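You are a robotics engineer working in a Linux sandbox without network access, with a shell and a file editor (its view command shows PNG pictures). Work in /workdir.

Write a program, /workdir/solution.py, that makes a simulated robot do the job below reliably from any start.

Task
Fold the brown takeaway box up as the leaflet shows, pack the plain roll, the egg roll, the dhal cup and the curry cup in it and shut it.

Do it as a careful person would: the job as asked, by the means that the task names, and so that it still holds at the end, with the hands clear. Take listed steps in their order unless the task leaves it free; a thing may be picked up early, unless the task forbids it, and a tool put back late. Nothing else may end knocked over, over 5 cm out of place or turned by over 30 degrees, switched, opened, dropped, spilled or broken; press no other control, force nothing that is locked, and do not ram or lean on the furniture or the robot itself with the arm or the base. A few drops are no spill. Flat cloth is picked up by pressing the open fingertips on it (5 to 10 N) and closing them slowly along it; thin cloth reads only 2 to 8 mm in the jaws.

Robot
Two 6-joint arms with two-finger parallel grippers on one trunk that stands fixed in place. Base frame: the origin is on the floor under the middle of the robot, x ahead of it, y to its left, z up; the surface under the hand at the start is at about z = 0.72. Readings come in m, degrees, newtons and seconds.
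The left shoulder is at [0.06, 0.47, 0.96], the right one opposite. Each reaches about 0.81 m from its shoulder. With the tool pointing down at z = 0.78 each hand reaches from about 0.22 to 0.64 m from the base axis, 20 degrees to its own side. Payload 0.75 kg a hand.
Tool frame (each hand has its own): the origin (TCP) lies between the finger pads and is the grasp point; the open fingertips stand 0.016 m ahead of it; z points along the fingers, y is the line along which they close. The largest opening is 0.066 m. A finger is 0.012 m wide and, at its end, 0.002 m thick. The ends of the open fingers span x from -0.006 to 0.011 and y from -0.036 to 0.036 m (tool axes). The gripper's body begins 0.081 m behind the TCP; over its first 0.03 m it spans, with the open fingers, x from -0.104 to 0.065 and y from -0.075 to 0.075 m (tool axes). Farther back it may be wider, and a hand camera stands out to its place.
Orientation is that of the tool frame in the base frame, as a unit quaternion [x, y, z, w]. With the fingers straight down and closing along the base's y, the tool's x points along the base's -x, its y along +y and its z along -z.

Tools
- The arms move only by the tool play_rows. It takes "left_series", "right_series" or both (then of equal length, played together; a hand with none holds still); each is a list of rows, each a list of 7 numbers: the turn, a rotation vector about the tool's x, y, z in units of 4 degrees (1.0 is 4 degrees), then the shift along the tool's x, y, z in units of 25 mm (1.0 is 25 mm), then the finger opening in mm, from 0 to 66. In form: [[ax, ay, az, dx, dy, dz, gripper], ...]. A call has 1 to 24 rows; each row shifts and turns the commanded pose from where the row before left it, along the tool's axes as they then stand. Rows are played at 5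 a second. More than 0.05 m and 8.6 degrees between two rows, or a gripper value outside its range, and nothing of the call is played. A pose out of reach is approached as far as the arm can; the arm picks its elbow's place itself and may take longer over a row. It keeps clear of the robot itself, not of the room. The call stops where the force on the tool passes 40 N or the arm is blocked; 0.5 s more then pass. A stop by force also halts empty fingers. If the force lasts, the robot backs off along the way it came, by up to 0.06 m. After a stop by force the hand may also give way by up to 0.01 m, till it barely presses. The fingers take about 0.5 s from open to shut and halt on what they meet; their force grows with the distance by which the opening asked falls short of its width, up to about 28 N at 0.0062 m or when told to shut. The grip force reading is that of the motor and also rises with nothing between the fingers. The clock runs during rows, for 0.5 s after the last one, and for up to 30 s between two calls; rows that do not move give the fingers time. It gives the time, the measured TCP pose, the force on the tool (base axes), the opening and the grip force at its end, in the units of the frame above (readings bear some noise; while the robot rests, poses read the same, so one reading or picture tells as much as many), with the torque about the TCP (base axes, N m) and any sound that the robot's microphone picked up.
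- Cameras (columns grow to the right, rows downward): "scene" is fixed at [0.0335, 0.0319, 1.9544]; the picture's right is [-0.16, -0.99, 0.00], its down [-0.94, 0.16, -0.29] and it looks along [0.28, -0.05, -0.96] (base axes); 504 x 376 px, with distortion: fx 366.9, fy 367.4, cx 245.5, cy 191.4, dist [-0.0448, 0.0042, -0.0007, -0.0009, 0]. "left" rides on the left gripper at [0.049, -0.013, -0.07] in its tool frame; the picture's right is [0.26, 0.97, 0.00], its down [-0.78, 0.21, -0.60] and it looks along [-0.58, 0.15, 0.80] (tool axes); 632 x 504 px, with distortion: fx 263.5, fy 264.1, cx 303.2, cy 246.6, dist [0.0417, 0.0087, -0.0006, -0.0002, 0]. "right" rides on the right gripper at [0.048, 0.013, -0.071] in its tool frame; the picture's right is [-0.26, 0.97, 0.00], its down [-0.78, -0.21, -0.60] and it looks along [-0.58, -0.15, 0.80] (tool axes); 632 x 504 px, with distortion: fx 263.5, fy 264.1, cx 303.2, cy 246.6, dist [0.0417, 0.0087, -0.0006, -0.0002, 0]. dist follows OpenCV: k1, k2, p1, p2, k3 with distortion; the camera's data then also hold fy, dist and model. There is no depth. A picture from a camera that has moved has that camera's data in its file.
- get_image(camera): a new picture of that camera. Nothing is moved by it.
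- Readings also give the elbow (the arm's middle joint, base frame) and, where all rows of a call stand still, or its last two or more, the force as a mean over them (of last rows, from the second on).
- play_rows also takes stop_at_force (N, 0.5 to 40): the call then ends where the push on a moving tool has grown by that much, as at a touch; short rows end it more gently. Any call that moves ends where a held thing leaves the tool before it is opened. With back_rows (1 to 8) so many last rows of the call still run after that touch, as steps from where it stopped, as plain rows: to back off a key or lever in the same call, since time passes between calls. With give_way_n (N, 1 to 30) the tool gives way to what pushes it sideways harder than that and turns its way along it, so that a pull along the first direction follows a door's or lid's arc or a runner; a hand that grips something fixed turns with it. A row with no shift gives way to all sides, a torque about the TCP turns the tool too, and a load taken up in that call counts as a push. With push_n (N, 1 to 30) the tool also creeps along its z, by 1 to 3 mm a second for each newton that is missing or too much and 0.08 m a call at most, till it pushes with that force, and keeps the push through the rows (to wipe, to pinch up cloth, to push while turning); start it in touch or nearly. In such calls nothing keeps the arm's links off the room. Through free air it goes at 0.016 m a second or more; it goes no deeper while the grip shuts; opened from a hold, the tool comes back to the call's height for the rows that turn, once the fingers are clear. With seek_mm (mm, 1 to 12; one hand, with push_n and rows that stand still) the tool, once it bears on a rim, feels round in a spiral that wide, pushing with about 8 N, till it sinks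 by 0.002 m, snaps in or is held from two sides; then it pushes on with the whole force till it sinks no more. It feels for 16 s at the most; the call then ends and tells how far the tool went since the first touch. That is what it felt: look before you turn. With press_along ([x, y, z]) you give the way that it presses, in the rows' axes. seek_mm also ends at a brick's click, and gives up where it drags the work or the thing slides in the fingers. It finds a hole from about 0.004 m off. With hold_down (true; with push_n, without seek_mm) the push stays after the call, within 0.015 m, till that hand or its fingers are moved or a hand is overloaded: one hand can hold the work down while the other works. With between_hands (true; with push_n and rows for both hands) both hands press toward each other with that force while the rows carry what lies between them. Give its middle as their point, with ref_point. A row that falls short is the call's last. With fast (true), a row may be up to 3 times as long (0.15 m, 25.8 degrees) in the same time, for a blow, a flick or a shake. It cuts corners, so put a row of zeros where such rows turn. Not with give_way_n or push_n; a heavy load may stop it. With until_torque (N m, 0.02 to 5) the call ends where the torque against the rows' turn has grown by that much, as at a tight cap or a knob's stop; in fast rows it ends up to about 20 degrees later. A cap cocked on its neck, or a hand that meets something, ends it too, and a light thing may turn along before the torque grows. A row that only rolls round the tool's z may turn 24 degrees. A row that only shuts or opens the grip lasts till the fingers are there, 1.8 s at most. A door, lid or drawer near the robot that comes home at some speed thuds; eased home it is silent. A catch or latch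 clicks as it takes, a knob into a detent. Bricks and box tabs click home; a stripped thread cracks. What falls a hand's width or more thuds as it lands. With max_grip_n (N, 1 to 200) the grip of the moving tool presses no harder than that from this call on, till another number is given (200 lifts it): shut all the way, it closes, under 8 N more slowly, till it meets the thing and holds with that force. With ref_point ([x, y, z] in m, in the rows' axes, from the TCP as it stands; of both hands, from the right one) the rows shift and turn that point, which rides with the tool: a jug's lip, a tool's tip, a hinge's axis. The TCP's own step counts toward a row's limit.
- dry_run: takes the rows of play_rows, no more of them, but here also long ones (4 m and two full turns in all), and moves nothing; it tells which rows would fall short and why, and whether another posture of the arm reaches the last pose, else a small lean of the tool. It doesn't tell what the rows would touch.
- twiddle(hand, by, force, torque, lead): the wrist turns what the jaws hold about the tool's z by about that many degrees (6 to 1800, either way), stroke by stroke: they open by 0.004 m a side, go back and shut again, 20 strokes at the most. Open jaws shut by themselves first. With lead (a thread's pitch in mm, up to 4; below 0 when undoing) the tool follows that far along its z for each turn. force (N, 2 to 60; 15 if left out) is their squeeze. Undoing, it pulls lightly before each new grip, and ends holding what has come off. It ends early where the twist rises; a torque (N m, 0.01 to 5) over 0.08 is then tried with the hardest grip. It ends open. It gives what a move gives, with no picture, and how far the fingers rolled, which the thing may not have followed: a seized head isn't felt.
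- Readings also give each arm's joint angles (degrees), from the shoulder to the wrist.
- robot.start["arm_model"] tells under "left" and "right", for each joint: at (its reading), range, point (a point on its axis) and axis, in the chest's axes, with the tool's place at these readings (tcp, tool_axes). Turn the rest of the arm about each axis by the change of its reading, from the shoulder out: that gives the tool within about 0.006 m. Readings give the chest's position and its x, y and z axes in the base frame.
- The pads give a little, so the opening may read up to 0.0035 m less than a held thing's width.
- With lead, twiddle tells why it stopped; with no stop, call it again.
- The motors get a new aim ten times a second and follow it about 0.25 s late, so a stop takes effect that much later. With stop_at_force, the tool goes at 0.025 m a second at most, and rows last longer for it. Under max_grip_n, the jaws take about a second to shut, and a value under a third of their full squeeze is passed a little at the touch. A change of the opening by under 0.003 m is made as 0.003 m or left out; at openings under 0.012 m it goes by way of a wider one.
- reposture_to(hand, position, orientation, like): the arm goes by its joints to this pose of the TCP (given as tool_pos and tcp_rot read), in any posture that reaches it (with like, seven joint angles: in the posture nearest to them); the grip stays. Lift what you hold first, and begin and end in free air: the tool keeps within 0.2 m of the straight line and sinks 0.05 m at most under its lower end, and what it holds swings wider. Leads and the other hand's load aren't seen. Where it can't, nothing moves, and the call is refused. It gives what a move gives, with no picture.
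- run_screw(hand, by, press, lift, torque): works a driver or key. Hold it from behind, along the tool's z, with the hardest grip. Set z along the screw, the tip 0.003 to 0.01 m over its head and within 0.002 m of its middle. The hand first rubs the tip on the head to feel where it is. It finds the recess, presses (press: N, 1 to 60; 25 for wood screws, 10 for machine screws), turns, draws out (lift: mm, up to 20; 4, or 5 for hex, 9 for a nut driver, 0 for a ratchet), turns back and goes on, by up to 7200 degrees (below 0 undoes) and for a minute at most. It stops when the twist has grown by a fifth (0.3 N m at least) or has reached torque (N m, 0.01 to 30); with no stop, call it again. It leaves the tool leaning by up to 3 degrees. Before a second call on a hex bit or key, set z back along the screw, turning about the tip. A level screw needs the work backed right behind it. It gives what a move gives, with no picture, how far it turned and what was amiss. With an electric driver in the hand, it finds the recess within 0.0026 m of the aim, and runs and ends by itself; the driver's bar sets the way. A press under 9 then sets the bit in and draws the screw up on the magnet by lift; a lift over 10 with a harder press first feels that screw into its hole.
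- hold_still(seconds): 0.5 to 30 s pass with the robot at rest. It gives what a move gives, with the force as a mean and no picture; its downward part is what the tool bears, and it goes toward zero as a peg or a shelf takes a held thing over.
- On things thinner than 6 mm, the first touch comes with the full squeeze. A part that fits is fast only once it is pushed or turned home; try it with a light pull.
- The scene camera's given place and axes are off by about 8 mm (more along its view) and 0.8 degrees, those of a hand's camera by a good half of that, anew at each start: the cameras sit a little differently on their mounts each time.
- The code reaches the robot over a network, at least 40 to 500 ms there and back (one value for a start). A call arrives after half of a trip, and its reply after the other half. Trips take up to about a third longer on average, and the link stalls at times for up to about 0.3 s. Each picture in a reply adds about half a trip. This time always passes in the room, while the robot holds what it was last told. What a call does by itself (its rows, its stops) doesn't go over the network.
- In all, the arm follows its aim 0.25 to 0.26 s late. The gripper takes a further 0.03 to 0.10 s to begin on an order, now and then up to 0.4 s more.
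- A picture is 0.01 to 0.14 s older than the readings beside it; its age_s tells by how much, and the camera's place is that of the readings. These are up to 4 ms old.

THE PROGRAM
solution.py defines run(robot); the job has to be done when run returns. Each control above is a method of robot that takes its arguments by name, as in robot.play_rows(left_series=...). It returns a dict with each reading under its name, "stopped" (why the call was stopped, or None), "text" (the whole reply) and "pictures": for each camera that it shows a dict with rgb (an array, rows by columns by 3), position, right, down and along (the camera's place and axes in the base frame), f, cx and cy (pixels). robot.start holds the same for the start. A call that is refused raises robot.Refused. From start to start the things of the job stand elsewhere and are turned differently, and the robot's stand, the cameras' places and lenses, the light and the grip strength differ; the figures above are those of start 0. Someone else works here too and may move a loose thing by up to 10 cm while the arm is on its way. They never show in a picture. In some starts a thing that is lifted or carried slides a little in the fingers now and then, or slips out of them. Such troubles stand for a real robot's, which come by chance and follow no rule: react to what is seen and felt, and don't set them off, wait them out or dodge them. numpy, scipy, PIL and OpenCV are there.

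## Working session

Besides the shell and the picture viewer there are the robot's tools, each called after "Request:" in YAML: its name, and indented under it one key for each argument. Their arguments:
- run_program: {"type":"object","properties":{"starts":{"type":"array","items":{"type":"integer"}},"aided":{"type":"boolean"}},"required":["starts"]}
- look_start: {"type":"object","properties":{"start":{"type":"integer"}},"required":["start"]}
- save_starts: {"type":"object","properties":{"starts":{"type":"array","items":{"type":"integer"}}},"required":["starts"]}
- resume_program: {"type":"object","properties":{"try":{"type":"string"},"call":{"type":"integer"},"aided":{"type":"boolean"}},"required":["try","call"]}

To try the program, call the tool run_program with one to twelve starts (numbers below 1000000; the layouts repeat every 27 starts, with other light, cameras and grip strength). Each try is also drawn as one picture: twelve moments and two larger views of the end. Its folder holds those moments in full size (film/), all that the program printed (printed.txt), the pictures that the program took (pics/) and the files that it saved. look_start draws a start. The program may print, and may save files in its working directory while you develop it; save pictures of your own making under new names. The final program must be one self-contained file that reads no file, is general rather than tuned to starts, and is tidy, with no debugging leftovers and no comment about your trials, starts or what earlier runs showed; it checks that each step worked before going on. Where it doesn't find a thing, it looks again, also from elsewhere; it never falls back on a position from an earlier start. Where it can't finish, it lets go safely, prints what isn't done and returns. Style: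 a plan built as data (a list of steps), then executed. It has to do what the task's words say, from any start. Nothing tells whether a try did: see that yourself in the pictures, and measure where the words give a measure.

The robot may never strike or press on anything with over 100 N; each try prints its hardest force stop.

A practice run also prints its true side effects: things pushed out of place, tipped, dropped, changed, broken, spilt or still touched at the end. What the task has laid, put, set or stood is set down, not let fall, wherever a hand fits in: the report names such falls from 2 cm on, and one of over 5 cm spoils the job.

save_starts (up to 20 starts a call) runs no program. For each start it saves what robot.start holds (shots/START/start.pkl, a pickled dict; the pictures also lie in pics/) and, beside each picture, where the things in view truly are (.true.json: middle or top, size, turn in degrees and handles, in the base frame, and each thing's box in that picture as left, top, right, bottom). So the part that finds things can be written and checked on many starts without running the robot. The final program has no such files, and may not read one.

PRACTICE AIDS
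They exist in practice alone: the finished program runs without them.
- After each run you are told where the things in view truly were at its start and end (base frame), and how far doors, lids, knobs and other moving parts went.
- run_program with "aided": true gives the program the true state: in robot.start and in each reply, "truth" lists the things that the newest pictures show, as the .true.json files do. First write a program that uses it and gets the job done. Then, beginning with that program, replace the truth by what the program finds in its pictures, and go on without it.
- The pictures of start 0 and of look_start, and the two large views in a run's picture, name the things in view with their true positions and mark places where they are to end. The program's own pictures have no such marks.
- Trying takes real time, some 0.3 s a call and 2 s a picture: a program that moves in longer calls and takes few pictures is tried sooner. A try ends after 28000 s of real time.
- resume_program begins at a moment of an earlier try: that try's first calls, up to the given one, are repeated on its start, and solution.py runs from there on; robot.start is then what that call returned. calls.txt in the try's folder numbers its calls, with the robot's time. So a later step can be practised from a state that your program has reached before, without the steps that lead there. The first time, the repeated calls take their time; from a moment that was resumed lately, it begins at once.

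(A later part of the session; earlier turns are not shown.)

```bash
cd /workdir && cat src/a_base.py src/b_kin.py src/c_blank.py
```

```text
import re

import cv2
import numpy as np
from scipy.spatial.transform import Rotation

HANDS = ("left", "right")
UP = np.array([0.0, 0.0, 1.0])


# ---------------------------------------------------------------- frames

def unit(v):
    v = np.asarray(v, float)
    return v / np.linalg.norm(v, axis=-1, keepdims=True)


def rotation(vector):
    return cv2.Rodrigues(np.asarray(vector, float))[0]


def turn(axis, degrees):
    return rotation(unit(axis) * np.radians(degrees))


def turn_vector(R):
    return Rotation.from_matrix(R).as_rotvec()


def frame(R=None, p=(0, 0, 0)):
    T = np.eye(4)
    if R is not None:
        T[:3, :3] = R
    T[:3, 3] = p
    return T


def inverse(T):
    return frame(T[:3, :3].T, -T[:3, :3].T @ T[:3, 3])


def apply(T, points):
    return np.asarray(points, float) @ T[:3, :3].T + T[:3, 3]


def about(point, axis, degrees):
    """The motion that turns about a line."""
    R = turn(axis, degrees)
    return frame(R, np.asarray(point, float) - R @ np.asarray(point, float))


def nudge(six):
    """A small motion from a shift and a rotation vector."""
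    return frame(rotation(six[3:6]), six[:3])


def gap(A, B):
    """Shift and rotation vector from frame A to frame B, in A's axes."""
    D = inverse(A) @ B
    return np.r_[D[:3, 3], turn_vector(D[:3, :3])]


def on_table(x, y, yaw, z=0.0):
    return frame(turn(UP, yaw), (x, y, z))


def yaw_of(T):
    return float(np.degrees(np.arctan2(T[1, 0], T[0, 0])))


# ---------------------------------------------------------------- pictures

class Picture:
    def __init__(self, data):
        self.rgb = np.asarray(data["rgb"])[:, :, :3].astype(np.float32)
        self.height, self.width = self.rgb.shape[:2]
        self.f = np.array([data["f"], data.get("fy", data["f"])], float)
        self.centre = np.array([data["cx"], data["cy"]], float)
        self.dist = np.asarray(data.get("dist", np.zeros(5)), float)
        u, _, vt = np.linalg.svd(np.c_[data["right"], data["down"], data["along"]])
        self.pose = frame(u @ vt, data["position"])
        soft = cv2.GaussianBlur(self.rgb, (0, 0), 0.8)
        self.grey = soft.mean(axis=2)
        self.warmth = (soft[..., 0] - soft[..., 2]) / (soft[..., 0] + soft[..., 2] + 40)

    def project(self, points):
        """Pixels of points that are given in the camera's frame."""
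        depth = np.maximum(points[..., 2], 1e-3)
        x, y = np.clip(points[..., 0] / depth, -3, 3), np.clip(points[..., 1] / depth, -3, 3)
        k1, k2, p1, p2 = self.dist[:4]
        r2 = x * x + y * y
        s = 1 + k1 * r2 + k2 * r2 * r2
        return np.stack([x * s + 2 * p1 * x * y + p2 * (r2 + 2 * x * x),
                         y * s + p1 * (r2 + 2 * y * y) + 2 * p2 * x * y], -1) * self.f + self.centre

    def rays(self, pixels):
        """Directions, in the camera's frame, in which pixels look."""
        K = np.array([[self.f[0], 0, self.centre[0]], [0, self.f[1], self.centre[1]], [0, 0, 1]])
        flat = cv2.undistortPoints(np.asarray(pixels, float).reshape(-1, 1, 2), K, self.dist)[:, 0]
        return np.c_[flat, np.ones(len(flat))]

    def inside(self, pixels, margin=2):
        return ((pixels[..., 0] > margin) & (pixels[..., 0] < self.width - 1 - margin)
                & (pixels[..., 1] > margin) & (pixels[..., 1] < self.height - 1 - margin))


def sample(image, pixels):
    pixels = np.asarray(pixels, np.float32)
    flat = pixels.reshape(-1, pixels.shape[-2], 2)
    values = cv2.remap(image, flat[..., 0], flat[..., 1], cv2.INTER_LINEAR, borderMode=cv2.BORDER_REPLICATE)
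    return values.reshape(pixels.shape[:-1] + image.shape[2:])


def peak(scores, steps):
    """Place and height of the highest score of each row, between the samples."""
    rows = np.arange(len(scores))
    k = np.clip(scores.argmax(axis=1), 1, scores.shape[1] - 2)
    a, b, c = scores[rows, k - 1], scores[rows, k], scores[rows, k + 1]
    shift = np.clip(0.5 * (a - c) / np.minimum(a - 2 * b + c, -1e-9), -1, 1)
    return steps[k] + shift * (steps[1] - steps[0]), b


# ---------------------------------------------------------------- the arms' geometry

SHOULDERS = {"left": np.array([0.06, 0.47, 0.96]), "right": np.array([0.06, -0.47, 0.96])}
UPPER_ARM, FOREARM, HAND_LENGTH = np.array([0.06, 0.0, 0.3]), 0.3, 0.2
JOINT_RANGES = np.radians([[-175, 175], [-104, 70], [2, 178], [-175, 175], [10, 126], [-175, 175]])  # the wrist stays bent
HAND_TO_TOOL = np.array([[0.0, 0, 1], [0, 1, 0], [-1, 0, 0]])
X_AXIS, Y_AXIS = np.eye(3)[:2]


def joints_of(reading, hand):
    """The six joint angles in radians, counted alike for both arms."""
    q = np.radians(np.delete(reading[hand + "_joint angles"], 2))
    return q * ([-1, 1, 1, -1, 1, -1] if hand == "left" else 1)


def links(hand, q):
    """The tool's frame, and a point and the direction of each joint's axis."""
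    steps = [(SHOULDERS[hand], UP, q[0]), (np.zeros(3), Y_AXIS, q[1]), (UPPER_ARM, Y_AXIS, q[2] - np.pi / 2),
             (FOREARM * X_AXIS, X_AXIS, q[3]), (np.zeros(3), Y_AXIS, q[4]), (np.zeros(3), X_AXIS, q[5])]
    R, p, points, axes = np.eye(3), np.zeros(3), [], []
    for offset, axis, angle in steps:
        p = p + R @ offset
        points.append(p)
        axes.append(R @ axis)
        R = R @ rotation(axis * angle)
    return frame(R @ HAND_TO_TOOL, p + R[:, 0] * HAND_LENGTH), np.array(points), np.array(axes)


def jacobian(hand, q):
    T, points, axes = links(hand, q)
    return np.vstack([np.cross(axes, T[:3, 3] - points).T, axes.T])


def solve_joints(hand, T, near):
    """The joint angles for a tool frame that lie nearest to those given, or None beyond the reach."""
    wrist = T[:3, 3] - HAND_LENGTH * T[:3, 2] - SHOULDERS[hand]
    out, upper = np.hypot(wrist[0], wrist[1]), np.linalg.norm(UPPER_ARM)
    span = np.hypot(out, wrist[2])
    if not 0.05 < span < upper + FOREARM - 1e-4:
        return None
    at_shoulder = np.arccos((upper ** 2 + span ** 2 - FOREARM ** 2) / (2 * upper * span))
    at_elbow = np.arccos((upper ** 2 + FOREARM ** 2 - span ** 2) / (2 * upper * FOREARM))
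    lean = np.arctan2(UPPER_ARM[0], UPPER_ARM[2])
    swing = np.arctan2(wrist[1], wrist[0])
    shoulder = np.pi / 2 - np.arctan2(wrist[2], out) - at_shoulder - lean
    elbow = np.pi - at_elbow + lean
    W = (rotation(UP * swing) @ rotation(Y_AXIS * (shoulder + elbow - np.pi / 2))).T @ T[:3, :3] @ HAND_TO_TOOL.T
    q = np.array([swing, shoulder, elbow, np.arctan2(W[1, 0], -W[2, 0]),
                  np.arccos(np.clip(W[0, 0], -1, 1)), np.arctan2(W[0, 1], W[0, 2])])
    return near + (q - near + np.pi) % (2 * np.pi) - np.pi


def joint_room(q):
    """Degrees left to the nearest joint limit."""
    if q is None:
        return -180.0
    return float(np.degrees(np.minimum(q - JOINT_RANGES[:, 0], JOINT_RANGES[:, 1] - q).min()))


def tool_axes(along, across):
    """The tool's axes from the direction of the fingers and, roughly, that of its y."""
    z = unit(along)
    y = unit(np.asarray(across, float) - z * (z @ across))
    return np.c_[np.cross(y, z), y, z]


# ---------------------------------------------------------------- the box

# The box's frame lies in the middle of its floor, halfway through the card: x toward the right side,
# y toward the lid, z up. Outlines are those of the flat blank, in mm, anticlockwise, each beginning
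# with its crease.
CARD = 0.003
HALF_WIDTH, HALF_DEPTH, WALL = 0.0965, 0.0815, 0.0533


def mirrored(outline):
    return [(-x, y) for x, y in outline[1::-1] + outline[:1:-1]]


SIDE = [(96.5, 81.5), (96.5, -81.5), (100, -78.2), (148, -78.2), (149.8, -78.2), (149.8, 78.2), (148, 78.2), (100, 78.2)]
FRONT_EAR = [(148, -78.2), (99.7, -78.2), (99.7, -137), (138, -137), (148, -119)]
BACK_EAR = [(99.7, 78.2), (148, 78.2), (148, 119), (138, 137), (99.7, 137)]
WING = [(92, 280), (92, 141), (106, 146), (116, 153.5), (124, 163), (131, 175), (137, 189), (137, 263)]
PANELS = {
    "floor": (None, [(-96.5, -81.5), (96.5, -81.5), (96.5, 81.5), (-96.5, 81.5)]),
    "right side": ("floor", SIDE),
    "left side": ("floor", mirrored(SIDE)),
    "right front ear": ("right side", FRONT_EAR),
    "left front ear": ("left side", mirrored(FRONT_EAR)),
    "right back ear": ("right side", BACK_EAR),
    "left back ear": ("left side", mirrored(BACK_EAR)),
    "front wall": ("floor", [(98, -81.5), (-98, -81.5), (-98, -134.8), (98, -134.8)]),
    "wall top": ("front wall", [(94, -134.8), (-94, -134.8), (-94, -141.5), (94, -141.5)]),
    "inner wall": ("wall top", [(94, -141.5), (-94, -141.5), (-92, -191.5), (-70, -191.5), (-69, -194), (-37, -194),
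                                (-36, -191.5), (36, -191.5), (37, -194), (69, -194), (70, -191.5), (92, -191.5)]),
    "back wall": ("floor", [(-98, 81.5), (98, 81.5), (98, 134.8), (-98, 134.8)]),
    "lid": ("back wall", [(-92, 134.8), (92, 134.8), (92, 287.6), (-92, 287.6)]),
    "right lid wing": ("lid", WING),
    "left lid wing": ("lid", mirrored(WING)),
    "lid flap": ("lid", [(-87, 287.6), (87, 287.6), (75, 332), (-75, 332)]),
}
OUTLINES = {name: np.c_[np.array(outline) / 1000, np.zeros(len(outline))] for name, (_, outline) in PANELS.items()}
CREASES = list(PANELS)[1:]
SLOTS = [np.array([(x0, -72.8, 0), (x1, -72.8, 0), (x1, -77.2, 0), (x0, -77.2, 0)]) / 1000
         for x0, x1 in ((34.7, 71.3), (-71.3, -34.7))]


def crease(name):
    """A point of a panel's crease and the axis about which it folds up, on the flat blank."""
    a, b = OUTLINES[name][:2]
    return (a + b) / 2, unit(b - a)


def panel_frames(angles):
    """For each panel, the motion from the flat blank to where it is at these fold angles."""
    frames = {"floor": np.eye(4)}
    for name in CREASES:
        frames[name] = frames[PANELS[name][0]] @ about(*crease(name), angles.get(name, 0.0))
    return frames
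```

```bash
cd /workdir && cat src/d_track.py src/e_world.py src/f_rig.py
```

```text
# ---------------------------------------------------------------- the fingers in a hand's own picture

TIP = np.array([0.0038, 0.0, 0.016])  # middle of the fingertips' ends in the tool's frame
MOUNT_DOUBT = np.r_[0.003, 0.003, 0.0055, np.radians([0.3, 0.3, 0.3])]


def finger_edges(opening):
    """Points on the fingers' outline as their own camera sees it, and the outline's direction there."""
    points, ways = [], []
    for side in (-1, 1):
        corners = np.array([(-0.0168, 0.004, -0.03), (-0.0012, -0.0001, 0.016), (0.0088, -0.0001, 0.016),
                            (0.0088, 0.0014, 0.016), (0.0137, 0.0117, -0.008)])
        corners[:, 1] = side * (corners[:, 1] + opening / 2)
        for a, b, shares in ((0, 1, np.linspace(0.05, 0.95, 14)), (1, 2, np.linspace(0.2, 0.8, 6)),
                             (3, 4, np.linspace(0.1, 0.95, 10))):
            points += [corners[a] + (corners[b] - corners[a]) * share for share in shares]
            ways += [unit(corners[b] - corners[a]) * side] * len(shares)
    return np.array(points), np.array(ways)


def find_mount(picture, mount, opening):
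    """The camera's true frame on the tool, from the open fingers, and the misfit in pixels."""
    points, ways = finger_edges(opening)
    six = np.zeros(6)

    def pixels(six, points=points):
        return picture.project(apply(inverse(mount @ nudge(six)), points))

    for reach in (40, 25, 10, 4, 3):
        at = pixels(six)
        across = unit(pixels(six, points + ways * 1e-4) - at)[:, ::-1] * (1, -1)
        steps = np.arange(-reach, reach + 0.1, 0.5)
        shade = sample(np.minimum(picture.grey, 100) if reach > 5 else picture.grey,
                       at[:, None] + across[:, None] * steps[:, None])
        offset, strength = peak(np.gradient(shade, axis=1), steps)
        found = at + across * offset[:, None]
        for _ in range(3):
            miss = ((pixels(six) - found) * across).sum(axis=1)
            J = np.stack([((pixels(six + step) - pixels(six)) * across).sum(axis=1) / 1e-6
                          for step in np.eye(6) * 1e-6], axis=1)
            weight = (strength > 3) / (1 + (5 * miss / reach) ** 2) / (0.75 if reach < 5 else 12)
            six = six - np.linalg.solve(J.T @ (J * weight[:, None]) + np.diag(MOUNT_DOUBT ** -2),
                                        J.T @ (weight * miss) + six / MOUNT_DOUBT ** 2)
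    return mount @ nudge(six), float(np.mean(np.minimum(np.abs(miss), 3)))


# ---------------------------------------------------------------- the box in a picture

def edge_samples(spacing=0.005):
    """Points along the blank's free edges: panel, place, direction of the edge and the way out of the card."""
    names = list(PANELS)
    rows = []
    for index, name in enumerate(names):
        loops = [OUTLINES[name]] + (SLOTS if name == "floor" else [])
        for loop in loops:
            for a, b in zip(loop, np.roll(loop, -1, axis=0)):
                length = np.linalg.norm(b - a)
                if length < 0.008:
                    continue
                way = (b - a) / length
                count = int(round(length / spacing))
                for share in (np.arange(count) + 0.5) / count:
                    rows.append([index, *(a + (b - a) * share), *way, way[1], -way[0], 0.0])
    rows = np.array(rows)
    beyond = rows[:, 1:3] + rows[:, 7:9] * 0.004
    free = ~np.any([covers(name, beyond) for name in names], axis=0)
    return rows[free, 0].astype(int), rows[free, 1:4], rows[free, 4:7], rows[free, 7:10]


def covers(name, points):
    """Which points of the flat blank lie on this panel."""
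    def within(loop):
        a, b = loop[:, None, :2], np.roll(loop, -1, axis=0)[:, None, :2]
        spans = (a[..., 1] > points[:, 1]) != (b[..., 1] > points[:, 1])
        rise = np.where(b[..., 1] == a[..., 1], 1, b[..., 1] - a[..., 1])
        cross = a[..., 0] + (points[:, 1] - a[..., 1]) * (b[..., 0] - a[..., 0]) / rise
        return (spans & (points[:, 0] < cross)).sum(axis=0) % 2 == 1
    on = within(OUTLINES[name])
    return on & ~within(SLOTS[0]) & ~within(SLOTS[1]) if name == "floor" else on


def first_hit(frames, eye, rays):
    """For rays from the eye, in the box's frame: how many of their lengths away the card is, and which panel."""
    depth, which = np.full(len(rays), np.inf), np.full(len(rays), -1)
    for index, name in enumerate(PANELS):
        back = inverse(frames[name])
        origin, ways = apply(back, eye), rays @ back[:3, :3].T
        t = -origin[2] / np.where(np.abs(ways[:, 2]) < 1e-9, 1e-9, ways[:, 2])
        hit = (t > 0) & (t < depth) & covers(name, origin[:2] + ways[:, :2] * t[:, None])
        depth[hit], which[hit] = t[hit], index
    return depth, which


EDGE_PANEL, EDGE_POINT, EDGE_WAY, EDGE_OUT = edge_samples()


# ---------------------------------------------------------------- what is believed about the arms and the box

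TABLE = 0.72
OFFSETS = {"left": slice(0, 6), "right": slice(6, 12), "scene": slice(12, 18)}
BOX, FOLDS, UNKNOWNS = slice(18, 24), slice(24, 24 + len(CREASES)), 24 + len(CREASES)
HANGS_ON = np.zeros((len(PANELS), len(CREASES)))
for _k, _name in enumerate(CREASES):
    HANGS_ON[_k + 1] = HANGS_ON[list(PANELS).index(PANELS[_name][0])]
    HANGS_ON[_k + 1, _k] = 1


class Belief:
    """A Kalman filter over the joints' true offsets, the scene camera's, the box's place and its fold angles."""

    def __init__(self):
        self.x = np.zeros(UNKNOWNS)
        joints = np.radians([2.0, 1.0, 1.0, 3.5, 2.5, 3.0])
        self.P = np.diag(np.r_[joints, joints, 0.006, 0.006, 0.01, np.radians([0.7] * 3),
                               0.02, 0.02, 0.001, 0.002, 0.002, 0.1, [0.002] * len(CREASES)] ** 2)
        self.mounts = {}

    def box(self, x=None):
        six = (self.x if x is None else x)[BOX]
        return frame(rotation(UP * six[5]) @ rotation([six[3], six[4], 0]), six[:3] + UP * (TABLE + CARD / 2))

    def angles(self, x=None):
        return dict(zip(CREASES, np.degrees((self.x if x is None else x)[FOLDS])))

    def forget(self, index, value, doubt):
        self.P[index, :] = self.P[:, index] = 0
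        self.x[index], self.P[index, index] = value, doubt ** 2

    def place_box(self, T, shift=0.01, degrees=3.0):
        for k, value, doubt in ((0, T[0, 3], shift), (1, T[1, 3], shift), (5, np.radians(yaw_of(T)), np.radians(degrees))):
            self.forget(BOX.start + k, value, doubt)

    def unsettle(self, shift=0.005, degrees=2.0):
        for k, doubt in ((0, shift), (1, shift), (5, np.radians(degrees))):
            self.P[BOX.start + k, BOX.start + k] += doubt ** 2

    def loosen(self, hand):
        """The offsets of an arm change a little with its posture."""
        self.P[OFFSETS[hand], OFFSETS[hand]] += np.diag(np.radians([0.1, 0.15, 0.15, 0.15, 0.15, 0.15]) ** 2)

    def expect(self, name, degrees, doubt=10.0):
        self.forget(FOLDS.start + CREASES.index(name), np.radians(degrees), np.radians(doubt))

    def tool(self, hand, q, x=None):
        return links(hand, q + (self.x if x is None else x)[OFFSETS[hand]])[0]

    def eye(self, camera, picture, q, x=None):
        x = self.x if x is None else x
        if camera == "scene":
            return picture.pose @ nudge(x[OFFSETS[camera]])
        return self.tool(camera, q, x) @ self.mounts[camera]

    def feel(self, hand, q, local, height, doubt=0.0008):
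        """Takes in that a point of the tool rests at a known height."""
        def level(x):
            return apply(self.tool(hand, q, x), local)[2]

        J = np.array([(level(self.x + step) - level(self.x)) / 1e-6 for step in np.eye(UNKNOWNS) * 1e-6])
        gain = self.P @ J / (J @ self.P @ J + doubt ** 2)
        self.x, self.P = self.x + gain * (height - level(self.x)), self.P - np.outer(gain, J @ self.P)

    def see_box(self, camera, picture, q=None, reaches=(30, 20, 10, 5, 3, 3), show=None):
        """Fits the box's outline to a picture. Returns the share of the outline that matches."""
        jitter = np.r_[[0.0007] * 3, [0.002] * 3] * (0.1 if camera == "scene" else 1)
        prior = np.zeros((UNKNOWNS + 6, UNKNOWNS + 6))
        prior[:UNKNOWNS, :UNKNOWNS] = np.linalg.inv(self.P)
        prior[UNKNOWNS:, UNKNOWNS:] = np.diag(jitter ** -2.0)
        x0 = np.r_[self.x, np.zeros(6)]
        x = x0.copy()
        rigid = np.r_[OFFSETS[camera], BOX, UNKNOWNS:UNKNOWNS + 6]
        dark = cv2.dilate(((cv2.blur(picture.grey, (5, 5)) < 50) & (cv2.blur(picture.warmth, (5, 5)) < 0.13)).astype(np.uint8), np.ones((7, 7), np.uint8)).astype(np.float32)
        blurred = cv2.GaussianBlur(picture.warmth, (0, 0), 1.5)

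        def view(x):
            return inverse(self.eye(camera, picture, q, x) @ nudge(x[UNKNOWNS:])) @ self.box(x)

        def posed(x):
            frames = panel_frames(self.angles(x))
            return frames, np.array([frames[name] for name in PANELS])[EDGE_PANEL]

        for reach in reaches:
            V, (frames, F) = view(x), posed(x)
            eye = inverse(V)[:3, 3]
            way, out = (np.einsum("nij,nj->ni", F[:, :3, :3], v) for v in (EDGE_WAY, EDGE_OUT))
            middle = np.einsum("nij,nj->ni", F[:, :3, :3], EDGE_POINT) + F[:, :3, 3]
            aside = unit(np.cross(way, middle - eye))
            aside *= np.sign((aside * out).sum(axis=1))[:, None]
            flat = EDGE_POINT + UP * (np.sign((F[:, :3, 2] * aside).sum(axis=1)) * CARD / 2)[:, None]
            points = np.einsum("nij,nj->ni", F[:, :3, :3], flat) + F[:, :3, 3]
            at = picture.project(apply(V, points))
            across = unit(picture.project(apply(V, points + way * 1e-4)) - at + 1e-12)[:, ::-1] * (1, -1)
            across *= np.sign(((picture.project(apply(V, points + aside * 1e-4)) - at) * across).sum(axis=1))[:, None]
            distance = np.linalg.norm(points - eye, axis=1)
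            use = (apply(V, points)[:, 2] > 0.03) & picture.inside(at, 4)
            use &= first_hit(frames, eye, points + aside * (distance * 0.006)[:, None] - eye)[1] < 0
            use &= (EDGE_PANEL != 0) | (reach < 6)
            steps = np.arange(-reach, reach + 0.1, 0.5)
            line = at[:, None] + across[:, None] * steps[:, None]
            hidden = sample(dark, line) > 0.01
            score = -np.gradient(sample(blurred if reach > 6 else picture.warmth, line), axis=1)
            offset, strength = peak(score * ~hidden * picture.inside(line) * np.exp(-0.5 * (steps / reach) ** 2), steps)
            use &= ~hidden[:, len(steps) // 2]
            expected = int(use.sum())
            use &= strength > 0.004
            if use.sum() < 10:
                return 0.0
            found, across, flat, panel = (at + across * offset[:, None])[use], across[use], flat[use], EDGE_PANEL[use]
            for _ in range(3):
                V, (frames, F) = view(x), posed(x)
                points = np.einsum("nij,nj->ni", F[use, :3, :3], flat) + F[use, :3, 3]
                seen = apply(V, points)
                at = picture.project(seen)
                miss = ((at - found) * across).sum(axis=1)
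                slope = np.stack([((picture.project(seen + step) - at) * across).sum(axis=1) / 1e-6
                                  for step in np.eye(3) * 1e-6], axis=1)
                J = np.zeros((len(miss), len(x)))
                for k in rigid:
                    J[:, k] = ((apply(view(x + 1e-6 * (np.arange(len(x)) == k)), points) - seen) * slope).sum(axis=1) / 1e-6
                for k, name in enumerate(CREASES):
                    pivot, axis = crease(name)
                    swing = np.cross(frames[name][:3, :3] @ axis, points - apply(frames[name], pivot))
                    J[:, FOLDS.start + k] = (swing @ V[:3, :3].T * slope).sum(axis=1) * HANGS_ON[panel, k]
                scale = max(0.6, reach / 5)
                weight = 1 / (1 + (miss / scale) ** 2) / scale ** 2 / 4
                H = J.T @ (J * weight[:, None]) + prior
                x = x - np.linalg.solve(H, J.T @ (weight * miss) + prior @ (x - x0))
        if show:
            im = cv2.resize(picture.rgb[:, :, ::-1].astype(np.uint8), None, fx=2, fy=2, interpolation=cv2.INTER_CUBIC)
            for a, e in zip(at, miss):
                cv2.circle(im, tuple(np.round(a * 2 + .5).astype(int)), 2, (0, 200, 0) if abs(e) < 1 else (0, 0, 255), -1)
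            cv2.imwrite(show, im)
        self.x, self.P = x[:UNKNOWNS], np.linalg.inv(H)[:UNKNOWNS, :UNKNOWNS]
        self.last_jitter = x[UNKNOWNS:]
        return float((np.abs(miss) < 1.2).sum() / expected)


# ---------------------------------------------------------------- moving and looking

FRICTION = np.radians([0.35, 0.75, 0.43, 0.18, 0.18, 0.34])  # how far each joint trails its command
STIFFNESS = np.array([90.0, 300.0, 220.0, 30.0, 75.0, 15.0])  # N m per radian
OPEN = 0.066


class Trouble(Exception):
    """A step did not go as it should."""


class Stopped(Trouble):
    """The robot ended a move by itself."""


def line(A, B, step=0.03, degrees=7.0):
    """Frames from A (left out) to B."""
    six = gap(A, B)
    count = int(max(np.linalg.norm(six[:3]) / step, np.degrees(np.linalg.norm(six[3:])) / degrees)) + 1
    return [A @ nudge(six * (k + 1) / count) for k in range(count)]


def row_of(why):
    """The row in which a call was stopped."""
    found = re.search(r"row (\d+)", why)
    return int(found.group(1)) if found else 24


def tip_at(R, point, local=TIP):
    """The tool's frame with these axes that puts a point of the tool on the given one."""
    return frame(R, np.asarray(point, float) - R @ local)


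def raised(T, height):
    return frame(p=UP * height) @ T


class Rig:
    """The robot, moved by where its tools truly are to be."""

    def __init__(self, robot):
        self.robot, self.reading, self.belief = robot, robot.start, Belief()
        self.opening = {hand: robot.start[hand + "_width"] for hand in HANDS}
        self.aim, self.sent, self.heading, self.sag = {}, {}, {}, {}
        for hand in HANDS:
            self.take_stock(hand)

    def take_stock(self, hand):
        self.aim[hand], self.heading[hand], self.sag[hand] = self.joints(hand), np.zeros(6), np.radians([0, 0.4, -0.3, 0, 0, 0])
        self.sent[hand] = links(hand, self.joints(hand))[0]

    def joints(self, hand):
        return joints_of(self.reading, hand)

    def width(self, hand):
        return self.reading[hand + "_width"]

    def force(self, hand):
        return np.array(self.reading[hand + "_force"])

    def tool(self, hand):
        return self.belief.tool(hand, self.joints(hand))

    def aimed(self, hand):
        return self.belief.tool(hand, self.aim[hand])

    def solve(self, hand, poses, near=None):
        """Joint readings along these true poses, or None where one is out of reach."""
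        offset = self.belief.x[OFFSETS[hand]]
        path = [self.aim[hand] if near is None else near]
        for T in poses:
            q = solve_joints(hand, T, path[-1] + offset)
            if q is None or joint_room(q - offset) < 1.5:
                return None
            path.append(q - offset)
        return path[1:]

    def course(self, hand, poses, opening=None, force=(0, 0, 0), at=TIP):
        """Stations through true poses, bearing on the point `at` of the tool with the force."""
        path = self.solve(hand, poses)
        if path is None:
            raise Trouble(f"the {hand} hand does not reach there")
        forces = np.broadcast_to(force, (len(poses), 3))
        return self.stations(hand, path, opening, [np.r_[F, np.cross(T[:3, :3] @ at, F)] for T, F in zip(poses, forces)])

    def stations(self, hand, path, opening=None, wrenches=None):
        """For each set of joint angles: these, the way the joints move, the pose to command and the opening."""
        openings = np.broadcast_to(self.opening[hand] if opening is None else opening, len(path))
        stations, last, heading = [], self.aim[hand], self.heading[hand]
        for k, q in enumerate(path):
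            heading, last = np.clip(heading + (q - last) / np.radians(0.1), -1, 1), q
            give = 0 if wrenches is None else jacobian(hand, q).T @ wrenches[k] / STIFFNESS
            stations.append((q, heading, links(hand, q - self.sag[hand] + FRICTION * heading + give)[0], openings[k]))
        return stations

    def drive(self, courses, carrying=False, **options):
        """Plays equally long lists of stations, one list for each hand that moves."""
        done, total, slips = 0, len(next(iter(courses.values()))), 0
        while done < total:
            rows, owners, sent = {hand: [] for hand in courses}, [], dict(self.sent)
            for k in range(done, total):
                count = max(len(line(sent[hand], course[k][2], 0.048, 8.4)) for hand, course in courses.items())
                if owners and len(owners) + count > 24:
                    break
                for hand, course in courses.items():
                    start, whole = sent[hand], gap(sent[hand], course[k][2])
                    for T in (start @ nudge(whole * (n + 1) / count) for n in range(count)):
                        six, sent[hand] = gap(sent[hand], T), T
                        rows[hand].append([*map(float, np.r_[np.degrees(six[3:]) / 4, six[:3] / 0.025, np.clip(course[k][3], 0, OPEN) * 1000])])
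                owners += [k] * count
            self.reading = self.robot.play_rows(**{hand + "_series": rows[hand] for hand in courses}, **options)
            why = self.reading["stopped"] or "".join(re.findall(r"out of reach.*", self.reading["text"]))
            if why:
                done, slips = owners[min(row_of(why), len(owners)) - 1], slips + 1
                for hand, course in courses.items():
                    self.take_stock(hand)
                    self.opening[hand] = course[done][3]
                if carrying or slips > 4 or "left the tool" not in why:
                    raise Stopped(f"a move was stopped: {why}")
            else:
                done = owners[-1] + 1
                for hand, course in courses.items():
                    self.aim[hand], self.heading[hand], self.sent[hand], self.opening[hand] = course[done - 1]

    def play(self, hand, poses, opening=None, force=(0, 0, 0), at=TIP, **options):
        self.drive({hand: self.course(hand, poses, opening, force, at)}, **options)

    def follow(self, hand, path, opening=None, **options):
        self.drive({hand: self.stations(hand, path, opening)}, **options)

    def miss(self, hand):
        """How far the fingertips stand off their aim."""
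        return apply(self.tool(hand), TIP) - apply(self.aimed(hand), TIP)

    def trim(self, hand):
        """Learns from a move through free air how far the joints come to rest off their aim."""
        error = 0.75 * np.clip(self.joints(hand) - self.aim[hand], -0.02, 0.02)
        self.aim[hand], self.sag[hand] = self.aim[hand] + error, self.sag[hand] + error

    def go(self, hand, T, opening=None, step=0.03, degrees=7.0, **options):
        self.play(hand, line(self.aimed(hand), T, step, degrees), opening, **options)

    def grip(self, hand, opening, rows=3, **options):
        self.play(hand, [self.aimed(hand)] * rows, opening, **options)

    def wait(self, seconds):
        self.reading = self.robot.hold_still(seconds=seconds)

    def swing(self, hand, q, opening=None):
        """Goes by the joints."""
        count = int(np.abs(q - self.aim[hand]).max() / np.radians(6.5)) + 1
        self.follow(hand, list(np.linspace(self.aim[hand], q, count + 1)[1:]), opening)

    def posture(self, hand, poses):
        """The joints at the first of these poses from which all are reached with most room, and that room."""
        best, poses = (None, -1.0), poses[:1] + [T for A, B in zip(poses, poses[1:]) for T in line(A, B, 0.06, 12.0)]
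        for roll in (-2.0, 2.0):
            path = self.solve(hand, poses, np.array([0, 0, np.pi / 2, 0, np.pi / 2, roll]))
            if path is not None and np.abs(np.diff(path, axis=0)).max(initial=0) < 0.8:
                best = max(best, (path[0], min(map(joint_room, path))), key=lambda option: option[1])
        return best

    def choose(self, hand, options, poses):
        """Of options in falling order of liking, the first whose poses leave the joints good room, else the roomiest."""
        best = (None, 0.0)
        for option in options:
            room = self.posture(hand, poses(option))[1]
            if room > 10:
                return option
            best = max(best, (option, room), key=lambda pair: pair[1])
        if best[0] is None:
            raise Trouble(f"the {hand} hand does not reach there")
        return best[0]

    def travel(self, hand, T, opening=None, clear=0.13, **options):
        """Goes up, over and down to a pose; the fingertips pass this high over the table."""
        def above(T):
            return raised(T, max(0.0, TABLE + clear - apply(T, TIP)[2]))

        q, _ = self.posture(hand, [above(T), T])
        if q is None:
            raise Trouble(f"the {hand} hand does not reach there")
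        up = self.solve(hand, line(self.aimed(hand), above(self.aimed(hand))))
        start = up[-1] if up else self.aim[hand]
        count = int(np.abs(q - start).max() / np.radians(6.5)) + 1
        over = self.solve(hand, [above(self.belief.tool(hand, p)) for p in np.linspace(start, q, count + 1)[1:]], start)
        over = over or list(np.linspace(start, q, count + 1)[1:])
        path = (up or []) + over + self.solve(hand, line(above(T), T), q)
        openings = np.full(len(path), self.opening[hand] if opening is None else opening)
        openings[:len(up or [])] = self.opening[hand]
        self.follow(hand, path, openings, **options)
        self.trim(hand)
        self.belief.loosen(hand)

    def picture(self, camera):
        return Picture(self.robot.get_image(camera=camera)["pictures"][camera])

    def look(self, camera):
        """Takes a picture and fits the box to it."""
        return self.belief.see_box(camera, self.picture(camera), None if camera == "scene" else self.joints(camera))

    def find_mounts(self):
        for hand in HANDS:
            picture = Picture(self.robot.start["pictures"][hand])
            nominal = inverse(links(hand, self.joints(hand))[0]) @ picture.pose
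            self.belief.mounts[hand] = find_mount(picture, nominal, self.width(hand))[0]
```

```bash
cd /workdir && cat src/g_folds.py
```

```text
# ---------------------------------------------------------------- folding with one hand

# One finger holds the blank down beside a crease while the other draws the flap toward it.
HAND = "left"
SPLAY = 0.087  # the fingers' inner faces part by this much for each length toward the palm
KEPT, LOST = 0.62, 9.0  # a crease that was held at an angle comes to rest at KEPT * (angle - LOST)
PRESS = 26.0
DOUBLE_WALL = (WALL, 0.0067, 0.05)  # widths of the front wall, the wall top and the inner wall
FLAPS = {"right side": (WALL, 0.0), "left side": (WALL, 0.0), "right lid wing": (0.045, 0.015),
         "left lid wing": (0.045, -0.015), "lid flap": (0.0444, 0.0)}


def hinge(rig, name):
    """A crease's frame: x out over the flat flap, y along the crease, z up from the panel that bears it."""
    point, axis = crease(name)
    bearer = panel_frames(rig.belief.angles())[PANELS[name][0]]
    return rig.belief.box() @ bearer @ frame(np.c_[np.cross(UP, axis), -axis, UP], point)


def finger(side, opening):
    """A fingertip in the tool's frame."""
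    return TIP + Y_AXIS * side * opening / 2


class Straddle:
    """The hand astride a flap's crease. Places are those of the inner fingertip, leans are inward."""

    def __init__(self, rig, name):
        self.rig, self.name = rig, name
        self.locate()

        def poses(option):
            self.pitch, self.side = option
            return [self.pose(0, 0, 0.08, OPEN)] + [self.pose(lean, 0, 0, OPEN) for lean in range(0, 61, 5)]

        self.pitch, self.side = rig.choose(HAND, [(pitch, side) for pitch in (0, 10, -10, 20, -20) for side in (1, -1)], poses)

    def locate(self):
        self.G = hinge(self.rig, self.name) @ frame(p=Y_AXIS * FLAPS[self.name][1])

    def tip(self, opening):
        """The lowest point of the inner fingertip."""
        return finger(-self.side, opening) - X_AXIS * 0.005 * np.sign(self.pitch) * self.side

    def pose(self, lean, x, height, opening):
        axes = turn(-Y_AXIS, lean) @ turn(X_AXIS, self.pitch) @ tool_axes(-UP, self.side * X_AXIS)
        return self.G @ tip_at(axes, (x, 0, CARD / 2 + height), self.tip(opening))

    def land(self, lean, x, opening):
        rig = self.rig
        down = [self.pose(lean, x, height, opening) for height in (0.018, 0.012, 0.009, 0.005, 0.002, 0.0005, 0, 0, 0)]
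        rig.play(HAND, line(rig.aimed(HAND), down[0], 0.014) + down[1:3], opening)
        rig.trim(HAND)
        rig.play(HAND, down[3:], opening, np.outer([0, 0, 0, 6, 15, 15], -UP), self.tip(0.052))
        lever = np.linalg.norm((rig.tool(HAND)[:3, 3] - SHOULDERS[HAND])[:2])
        self.surplus = rig.force(HAND)[2] - 17 + np.interp(lever, [0.26, 0.38], [4, 0])  # friction reads more near the shoulder
        self.touch = rig.joints(HAND), self.tip(rig.width(HAND))

    def work(self, stations, asked=None, press=PRESS, pull=0.0, **options):
        """Goes through (lean, place, opening) with the inner fingertip pressed down and pulled inward."""
        poses = [self.pose(lean, x, 0, opening) for lean, x, opening in stations]
        openings = [opening for _, _, opening in stations]
        self.rig.play(HAND, poses, openings if asked is None else asked, np.multiply.outer(np.subtract(press, self.surplus), -UP) - pull * self.G[:3, 0],
                      self.tip(min(openings[-1], 0.052)), **options)

    def leave(self, lean, x, opening, height=0.06):
        T = self.pose(lean, x, 0.002, opening)
        self.rig.play(HAND, [T] + line(T, self.pose(0, x, height, opening), 0.014), opening)
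        self.rig.belief.feel(HAND, *self.touch, TABLE + CARD)


def stroke(hand, lean):
    """Lifts a flat flap by its edge, held between the crease and the outer finger."""
    rig, name = hand.rig, hand.name
    span = underside(name, flap_angle(rig, name))[-1, 0]
    opening = min(OPEN, span + 0.013)
    inside = 0.35 * (opening - span)
    hand.land(-2, -inside, opening); DBG(hand, name, 'press')
    hand.work([(-2.5, -inside, span + inside)] * 6, [opening] + [span - 0.01] * 5, pull=3, max_grip_n=13); DBG(hand, name, 'closed')
    held = rig.width(HAND)
    x = span - held
    leans = np.linspace(0, lean, int(lean / 4.5) + 2)
    leans = np.r_[leans, [lean] * 4]
    hand.work([(t, x, held) for t in leans], span - 0.013, np.interp(leans, [15, 40], [28, 22]), pull=7); DBG(hand, name, lean)
    back = max(0.0, 0.6 * lean - 10)
    leans = np.linspace(lean, back, int((lean - back) / 7) + 2)[1:]
    hand.work([(t, x, held) for t in leans] + [(back, x, OPEN)] * 2, [span - 0.013] * len(leans) + [OPEN] * 2, 24, pull=7); DBG(hand, name, 'back')
    hand.leave(back, x - 0.002, OPEN)


def flap_angle(rig, name):
    return rig.belief.angles()[name]


def section(widths, angles, offset=0.0):
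    """Points (out, up) along panels that hang one on another, that far under their middle; up counts from the blank's top."""
    points, start = [], np.array([0.0, -CARD / 2])
    for width, a in zip(widths, np.radians(np.cumsum(angles))):
        way = np.array([np.cos(a), np.sin(a)])
        points += [start + way * s + offset * np.array([way[1], -way[0]]) for s in np.linspace(0, width, 30)]
        start = start + way * width
    return np.array(points)


def underside(name, angle):
    return section([FLAPS[name][0]], [angle], CARD / 2)


def jaw_opening(points, lean, inside):
    """The opening at which the outer finger meets these points, the inner one standing that far inside the crease."""
    t, points = np.radians(lean), points + (inside, 0)
    across, up = points @ (np.cos(t), np.sin(t)), points @ (-np.sin(t), np.cos(t))
    return float(np.max((across - SPLAY * up)[up >= min(0, up.max())]))


def draw(hand, angle, dwell):
    """Draws a raised flap over toward the inner finger and holds it there a while."""
    rig, name = hand.rig, hand.name
    width = FLAPS[name][0]
    start = flap_angle(rig, name)
    free = OPEN - 0.004 - underside(name, start)[-1, 0]
    inside, lean = (min(free, 0.85 * width), 42) if angle > 130 else (0.005, angle - 88)
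    opening = min(OPEN, jaw_opening(underside(name, start), 0, inside) + 0.009)
    hand.land(0, -inside, opening); DBG(hand, name, 'press')
    angles = np.linspace(start, angle, 14)
    leans = np.interp(angles, [max(start, 60), 125 if angle > 130 else angle], [0, lean])
    stations = [(t, -inside, max(jaw_opening(underside(name, a), t, inside), CARD)) for a, t in zip(angles, leans)]
    stations += stations[-1:] * 2
    press = 23 if angle > 130 else np.interp(np.r_[angles, angle, angle], [50, 100], [23, 14])
    hand.work(stations, [max(g - 0.002, 0) for _, _, g in stations], press, max_grip_n=22); DBG(hand, name, angle)
    rig.wait(dwell); DBG(hand, name, 'held')
    back = [(t, -inside, jaw_opening(underside(name, a), t, inside) + 0.004)
            for a, t in zip(np.linspace(angle, KEPT * (angle - LOST) - 8, 8), np.linspace(lean, 0, 8))]
    back = [(t, x, min(max(g, 0.008), OPEN)) for t, x, g in back]
    hand.work(back, press=np.linspace(18, 8, 8)); DBG(hand, name, 'back')
    hand.leave(*back[-1], 0.075)


# An ear stands upright beside its side: x along the ear as it lies in line, y inward, z up.
def corner(rig, name):
    x = HALF_WIDTH * (1 if name.startswith("right") else -1)
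    y = 0.0782 * (1 if "back" in name else -1)
    return rig.belief.box(), np.array([x, y, CARD / 2]), np.sign(y) * Y_AXIS, -np.sign(x) * X_AXIS


def ear_stations(rig, name, angle, side):
    """Poses and openings that draw an ear round to the angle."""
    box, origin, along, inward = corner(rig, name)
    start = rig.belief.angles()[name]

    def ear(a):
        a = np.radians(a)
        return along * np.cos(a) + inward * np.sin(a), along * np.sin(a) - inward * np.cos(a)

    way, outer = ear(angle)
    far = np.interp(angle, [130, 150], [0.042, 0.049])
    pin = origin + far * way - 0.002 * outer
    poses, openings = [], []
    for a in np.linspace(start, angle, 12):
        way, outer = ear(a)
        reach = origin + np.interp(a, [start, angle], [0.028, far]) * way + 0.002 * outer - pin
        across = unit(reach)
        slant = np.arccos(np.clip(across @ outer, -1, 1))
        openings.append(np.linalg.norm(reach) + max(0.005 * np.tan(slant), 0.019 * np.tan(slant) - 0.004) - 0.001)
        poses.append(lambda opening, height=0.0, across=across: box @ tip_at(
            turn(np.cross(across, UP), 2.5) @ tool_axes(-UP, side * across), pin + UP * height, finger(-side, opening)))
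    return poses, np.minimum(openings, OPEN)


def draw_ear(rig, name, angle, dwell):
    def merit(side):
        poses, openings = ear_stations(rig, name, angle, side)
        q, room = rig.posture(HAND, [poses[0](OPEN, 0.08)] + [pose(g) for pose, g in zip(poses, openings)])
        last, (box, origin, _, _) = poses[-1](0), corner(rig, name)
        slim = last[:3, 0] @ (last[:3, 3] - apply(box, origin)) < 0
        return -1 if q is None else min(room, 25) + 3 + 30 * slim

    side = max((1, -1), key=merit)
    rig.travel(HAND, ear_stations(rig, name, angle, side)[0][0](OPEN, 0.075), OPEN, 0.085)
    LOOK(rig)
    poses, openings = ear_stations(rig, name, angle, side)
    rig.play(HAND, [poses[0](OPEN, height) for height in (0.06, 0.045, 0.03, 0.018, 0.01, 0.005, 0.002)], OPEN)
    path = [poses[0](OPEN)] * 2 + [pose(g) for pose, g in zip(poses, openings)]
    rig.play(HAND, path + path[-1:], np.r_[OPEN, OPEN, openings[:-1], 0, 0], -16 * UP, finger(-side, 0.02), max_grip_n=12)
    say(rig, HAND, name)
    rig.wait(dwell); say(rig, HAND, 'held')
    back = [(poses[k], min(openings[k] + 0.008, OPEN)) for k in range(10, 4, -1)]
    rig.play(HAND, [pose(g) for pose, g in back], [g for _, g in back], np.outer(np.linspace(12, 4, 6), -UP))
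    pose, g = back[-1]
    rig.play(HAND, [pose(g, height) for height in (0.003, 0.012, 0.03, 0.055, 0.08)], g)
    LOOK(rig)


def tilt_box(rig, degrees=76.0, pitch=15.0):
    """Takes the box by a back ear and tips it forward, so that the table bends the front wall's crease."""
    name = "left back ear"

    def grasp(height):
        ear = rig.belief.box() @ panel_frames(rig.belief.angles())[name]
        along = turn(ear[:3, 2], pitch) @ ear[:3, 0]
        axes = tool_axes(along, ear[:3, 2])
        axes = axes if axes[:, 0] @ ear[:3, 1] < 0 else axes @ turn(UP, 180)
        return frame(p=-along * height) @ tip_at(axes, apply(ear, (-0.1015, 0.0782 + 0.038, 0)))

    print('along', grasp(0)[:3, 2], 'x', grasp(0)[:3, 0])
    rig.travel(HAND, grasp(0.075), 0.03, 0.085)
    LOOK(rig)
    rig.play(HAND, line(rig.aimed(HAND), grasp(0.055), 0.01) + [grasp(height) for height in (0.04, 0.025, 0.015)], 0.03)
    rig.trim(HAND)
    rig.play(HAND, [grasp(0.005)] + [grasp(0.0)] * 5, [0.03] * 2 + [0] * 4, max_grip_n=200); say(rig, HAND, 'grasped')
    box, start = rig.belief.box(), grasp(0.0)
    pivot, axis = apply(box, (0, -HALF_DEPTH, -CARD / 2)), box[:3, 0]

    def tipped(a):
        return about(pivot, axis, a) @ start

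    for part in np.array_split(np.arange(0, degrees + 1, 4), 5):
        rig.play(HAND, [tipped(a) for a in part], 0); say(rig, HAND, part[-1])
    rig.wait(10); say(rig, HAND, 'held')
    back = np.arange(part[-1], -1, -4)
    rig.play(HAND, [tipped(a) for a in back] + [start] * 3, [0] * len(back) + [0.03] * 3); say(rig, HAND, 'back')
    rig.play(HAND, [grasp(height) for height in (0.01, 0.025, 0.045, 0.065, 0.085)], 0.03)
    LOOK(rig)


class Chain:
    """The hand at the front wall, the wall top and the inner wall. Points are (out, up) from the wall's crease."""

    def __init__(self, rig, shift=0.0):
        self.rig, self.G = rig, hinge(rig, "front wall") @ frame(p=Y_AXIS * shift)

    def angles(self):
        return np.array([self.rig.belief.angles()[name] for name in ("front wall", "wall top", "inner wall")])

    @staticmethod
    def point(angles, back, outward=0.0):
        """The point that far from the free edge and that far outward of the card's middle."""
        turns = np.radians(np.cumsum(angles))
        lengths = np.clip(sum(DOUBLE_WALL) - back - np.r_[0, np.cumsum(DOUBLE_WALL)[:2]], 0, DOUBLE_WALL)
        a = turns[np.flatnonzero(lengths)[-1]]
        return np.array([lengths @ np.cos(turns) + outward * np.sin(a), lengths @ np.sin(turns) - outward * np.cos(a)])

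    def pose(self, lean, point, which, opening):
        """The inner (1), the outer (-1) or both (0) fingertips at a point."""
        axes = turn(-Y_AXIS, lean) @ tool_axes(-UP, -X_AXIS)
        return self.G @ tip_at(axes, (point[0], 0, point[1]), finger(which, opening))

    def work(self, stations, asked=None, force=(0, 0), **options):
        force = np.broadcast_to(force, (len(stations), 2)) @ self.G[:3, [0, 2]].T
        self.rig.play(HAND, [self.pose(*station) for station in stations],
                      [station[3] for station in stations] if asked is None else asked, force, **options)


def back_off(lean, point, length):
    return point + length * np.array([-np.sin(np.radians(lean)), np.cos(np.radians(lean))])


def pointing(way, elevation):
    """Tool axes that point along a level way and this steeply down, with the camera underneath."""
    return tool_axes(way * np.cos(np.radians(elevation)) - UP * np.sin(np.radians(elevation)), np.cross(UP, way))


def roll_over(rig):
    """The right hand sweeps the front panels up and over the ears; the left pins the floor, then squeezes them home."""
    depth, line_x = 0.019, -0.055

    def sweeper(angles, outward=0.005, axes=None):
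        hand = Chain(rig, line_x)
        u, z = hand.point(angles, depth, outward)
        return tip_at(chosen if axes is None else axes, apply(hand.G, (u, 0, z)))

    start = Chain(rig).angles()
    ways = [turn(UP, slant) @ rig.belief.box()[:3, 1] for slant in (0, -15, 15, -30, 30)]
    chosen = rig.choose("right", [pointing(way, elevation) for elevation in (45, 50, 40, 55, 35) for way in ways],
                        lambda axes: [sweeper(start, 0.02, axes) @ frame(p=-UP * 0.06)] + [sweeper(angles, 0.005, axes) for angles in (start, (90, 0, 0), (90, 50, 0), (90, 90, 25))])
    print('chosen', chosen[:, 2])
    ready = sweeper(start, 0.02)
    view = tip_at(pointing(unit(chosen[:, 2] * (1, 1, 0)), 70), ready[:3, 3] + UP * 0.09 - rig.belief.box()[:3, 1] * 0.06)
    pin = Chain(rig, line_x)
    rig.travel(HAND, pin.pose(20, (-0.09, 0.08), 0, 0), 0, 0.1)
    LOOK(rig)
    rig.travel("right", view, 0, 0.15)
    peek(rig, "right")
    rig.go("right", raised(ready, 0.04) @ frame(p=-UP * 0.05))
    rig.trim("right")
    peek(rig, "right")
    pin = Chain(rig, line_x)
    pin.work([(20, (-0.09, CARD / 2 + height), 0, 0) for height in (0.06, 0.04, 0.025, 0.012, 0.006, 0.002, 0, 0, 0)],
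             force=np.outer([0] * 6 + [0.4, 1, 1], (0, -PRESS))); CH(pin, 'pinned')
    ready = sweeper(start, 0.02)
    rig.go("right", ready @ frame(p=-UP * 0.04))
    rig.go("right", ready, step=0.012)
    rig.trim("right"); CR(pin, 'ready')

    def sweep(path, normal, along=0.0):
        a = np.radians(np.sum(path, axis=1))
        force = (np.c_[-np.sin(a), np.cos(a)] * np.c_[normal * np.ones(len(a))] + np.c_[np.cos(a), np.sin(a)] * along) @ pin.G[:3, [0, 2]].T
        rig.play("right", [sweeper(angles) for angles in path], 0, force); CR(pin, str(path[-1]))

    sweep(np.linspace(start, (90, 0, 0), 12), 4)
    sweep(np.linspace((90, 0, 0), (90, 45, 0), 8), 8)
    sweep(np.linspace((90, 50, 0), (90, 90, 6), 9), 6, 2)
    pin.work([(20, (-0.09, height), 0, 0) for height in (0.002, 0.004, 0.02, 0.045, 0.07)]); CH(pin, 'unpinned'); CR(pin, 'holding')
    hand = Chain(rig, 0.03)

    def spot(slope):
        top = np.interp(slope, [0, 90], [64, 80])
        return hand.point((90, top, 90 + slope - top), 0.026, CARD / 2)

    rig.go(HAND, hand.pose(42, spot(8) + (-0.012, 0.03), 1, 0.03), 0.03)
    hand.work([(42, spot(8) + (0, height), 1, 0.03) for height in (0.02, 0.012)])
    rig.trim(HAND)
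    hand.work([(42, spot(8) + (0, height), 1, 0.03) for height in (0.006, 0.002, 0, 0, 0)],
              force=np.outer([0, 0, 0.5, 1, 1], (-1, -6))); CH(hand, 'taken')
    rig.go("right", raised(rig.aimed("right"), 0.015) @ frame(p=-UP * 0.02), step=0.008)
    rig.go("right", raised(rig.aimed("right"), 0.06) @ frame(p=-UP * 0.13)); CR(hand, 'right away')
    hand.work([(t, spot(10), 1, 0.056) for t in np.linspace(42, -4, 10)], force=(-1.5, -9)); CH(hand, 'righted')

    def astride(*stations):
        return [(lean, (0.001, height / 1000), -1, opening / 1000) for opening, height, lean in stations]

    hand.work([(-3, (-0.04, 0.046), 1, 0.053), (-2, (-0.044, 0.042), 1, 0.05)] + astride((47, 37, 0), (44, 31, 0), (41, 25, 2), (38, 21, 4)),
              force=(0, -5), max_grip_n=200); CH(hand, 'down')
    hand.work(astride((34.5, 18, 5), (31, 16, 6), (29, 14, 6), (29, 12, 6), (29, 10, 6)), force=(0, -2)); CH(hand, 'deep')
    hand.work(astride((25, 10, 6), (21, 10, 5), (18, 10, 4), (14, 10, 2), (11, 10, 0), (9, 10, -1)), [0.024, 0.018, 0.012, 0, 0, 0]); CH(hand, 'squeezed')
    hand.work(astride((9, 9, 2), (9, 7, 5), (9, 4, 5), (9, 3, 5)), 0, force=np.outer([4, 12, 22, 22], (0, -1))); CH(hand, 'pressed')
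    hand.work(astride((9, 6, 2), (9, 8, 0), (9, 8, 0)), [0, 0.03, 0.03]); CH(hand, 'open')
    hand.work([(0, (-0.0033, height), 0, 0.04) for height in (0.02, 0.04, 0.06, 0.08, 0.1)])
    LOOK(rig)
```

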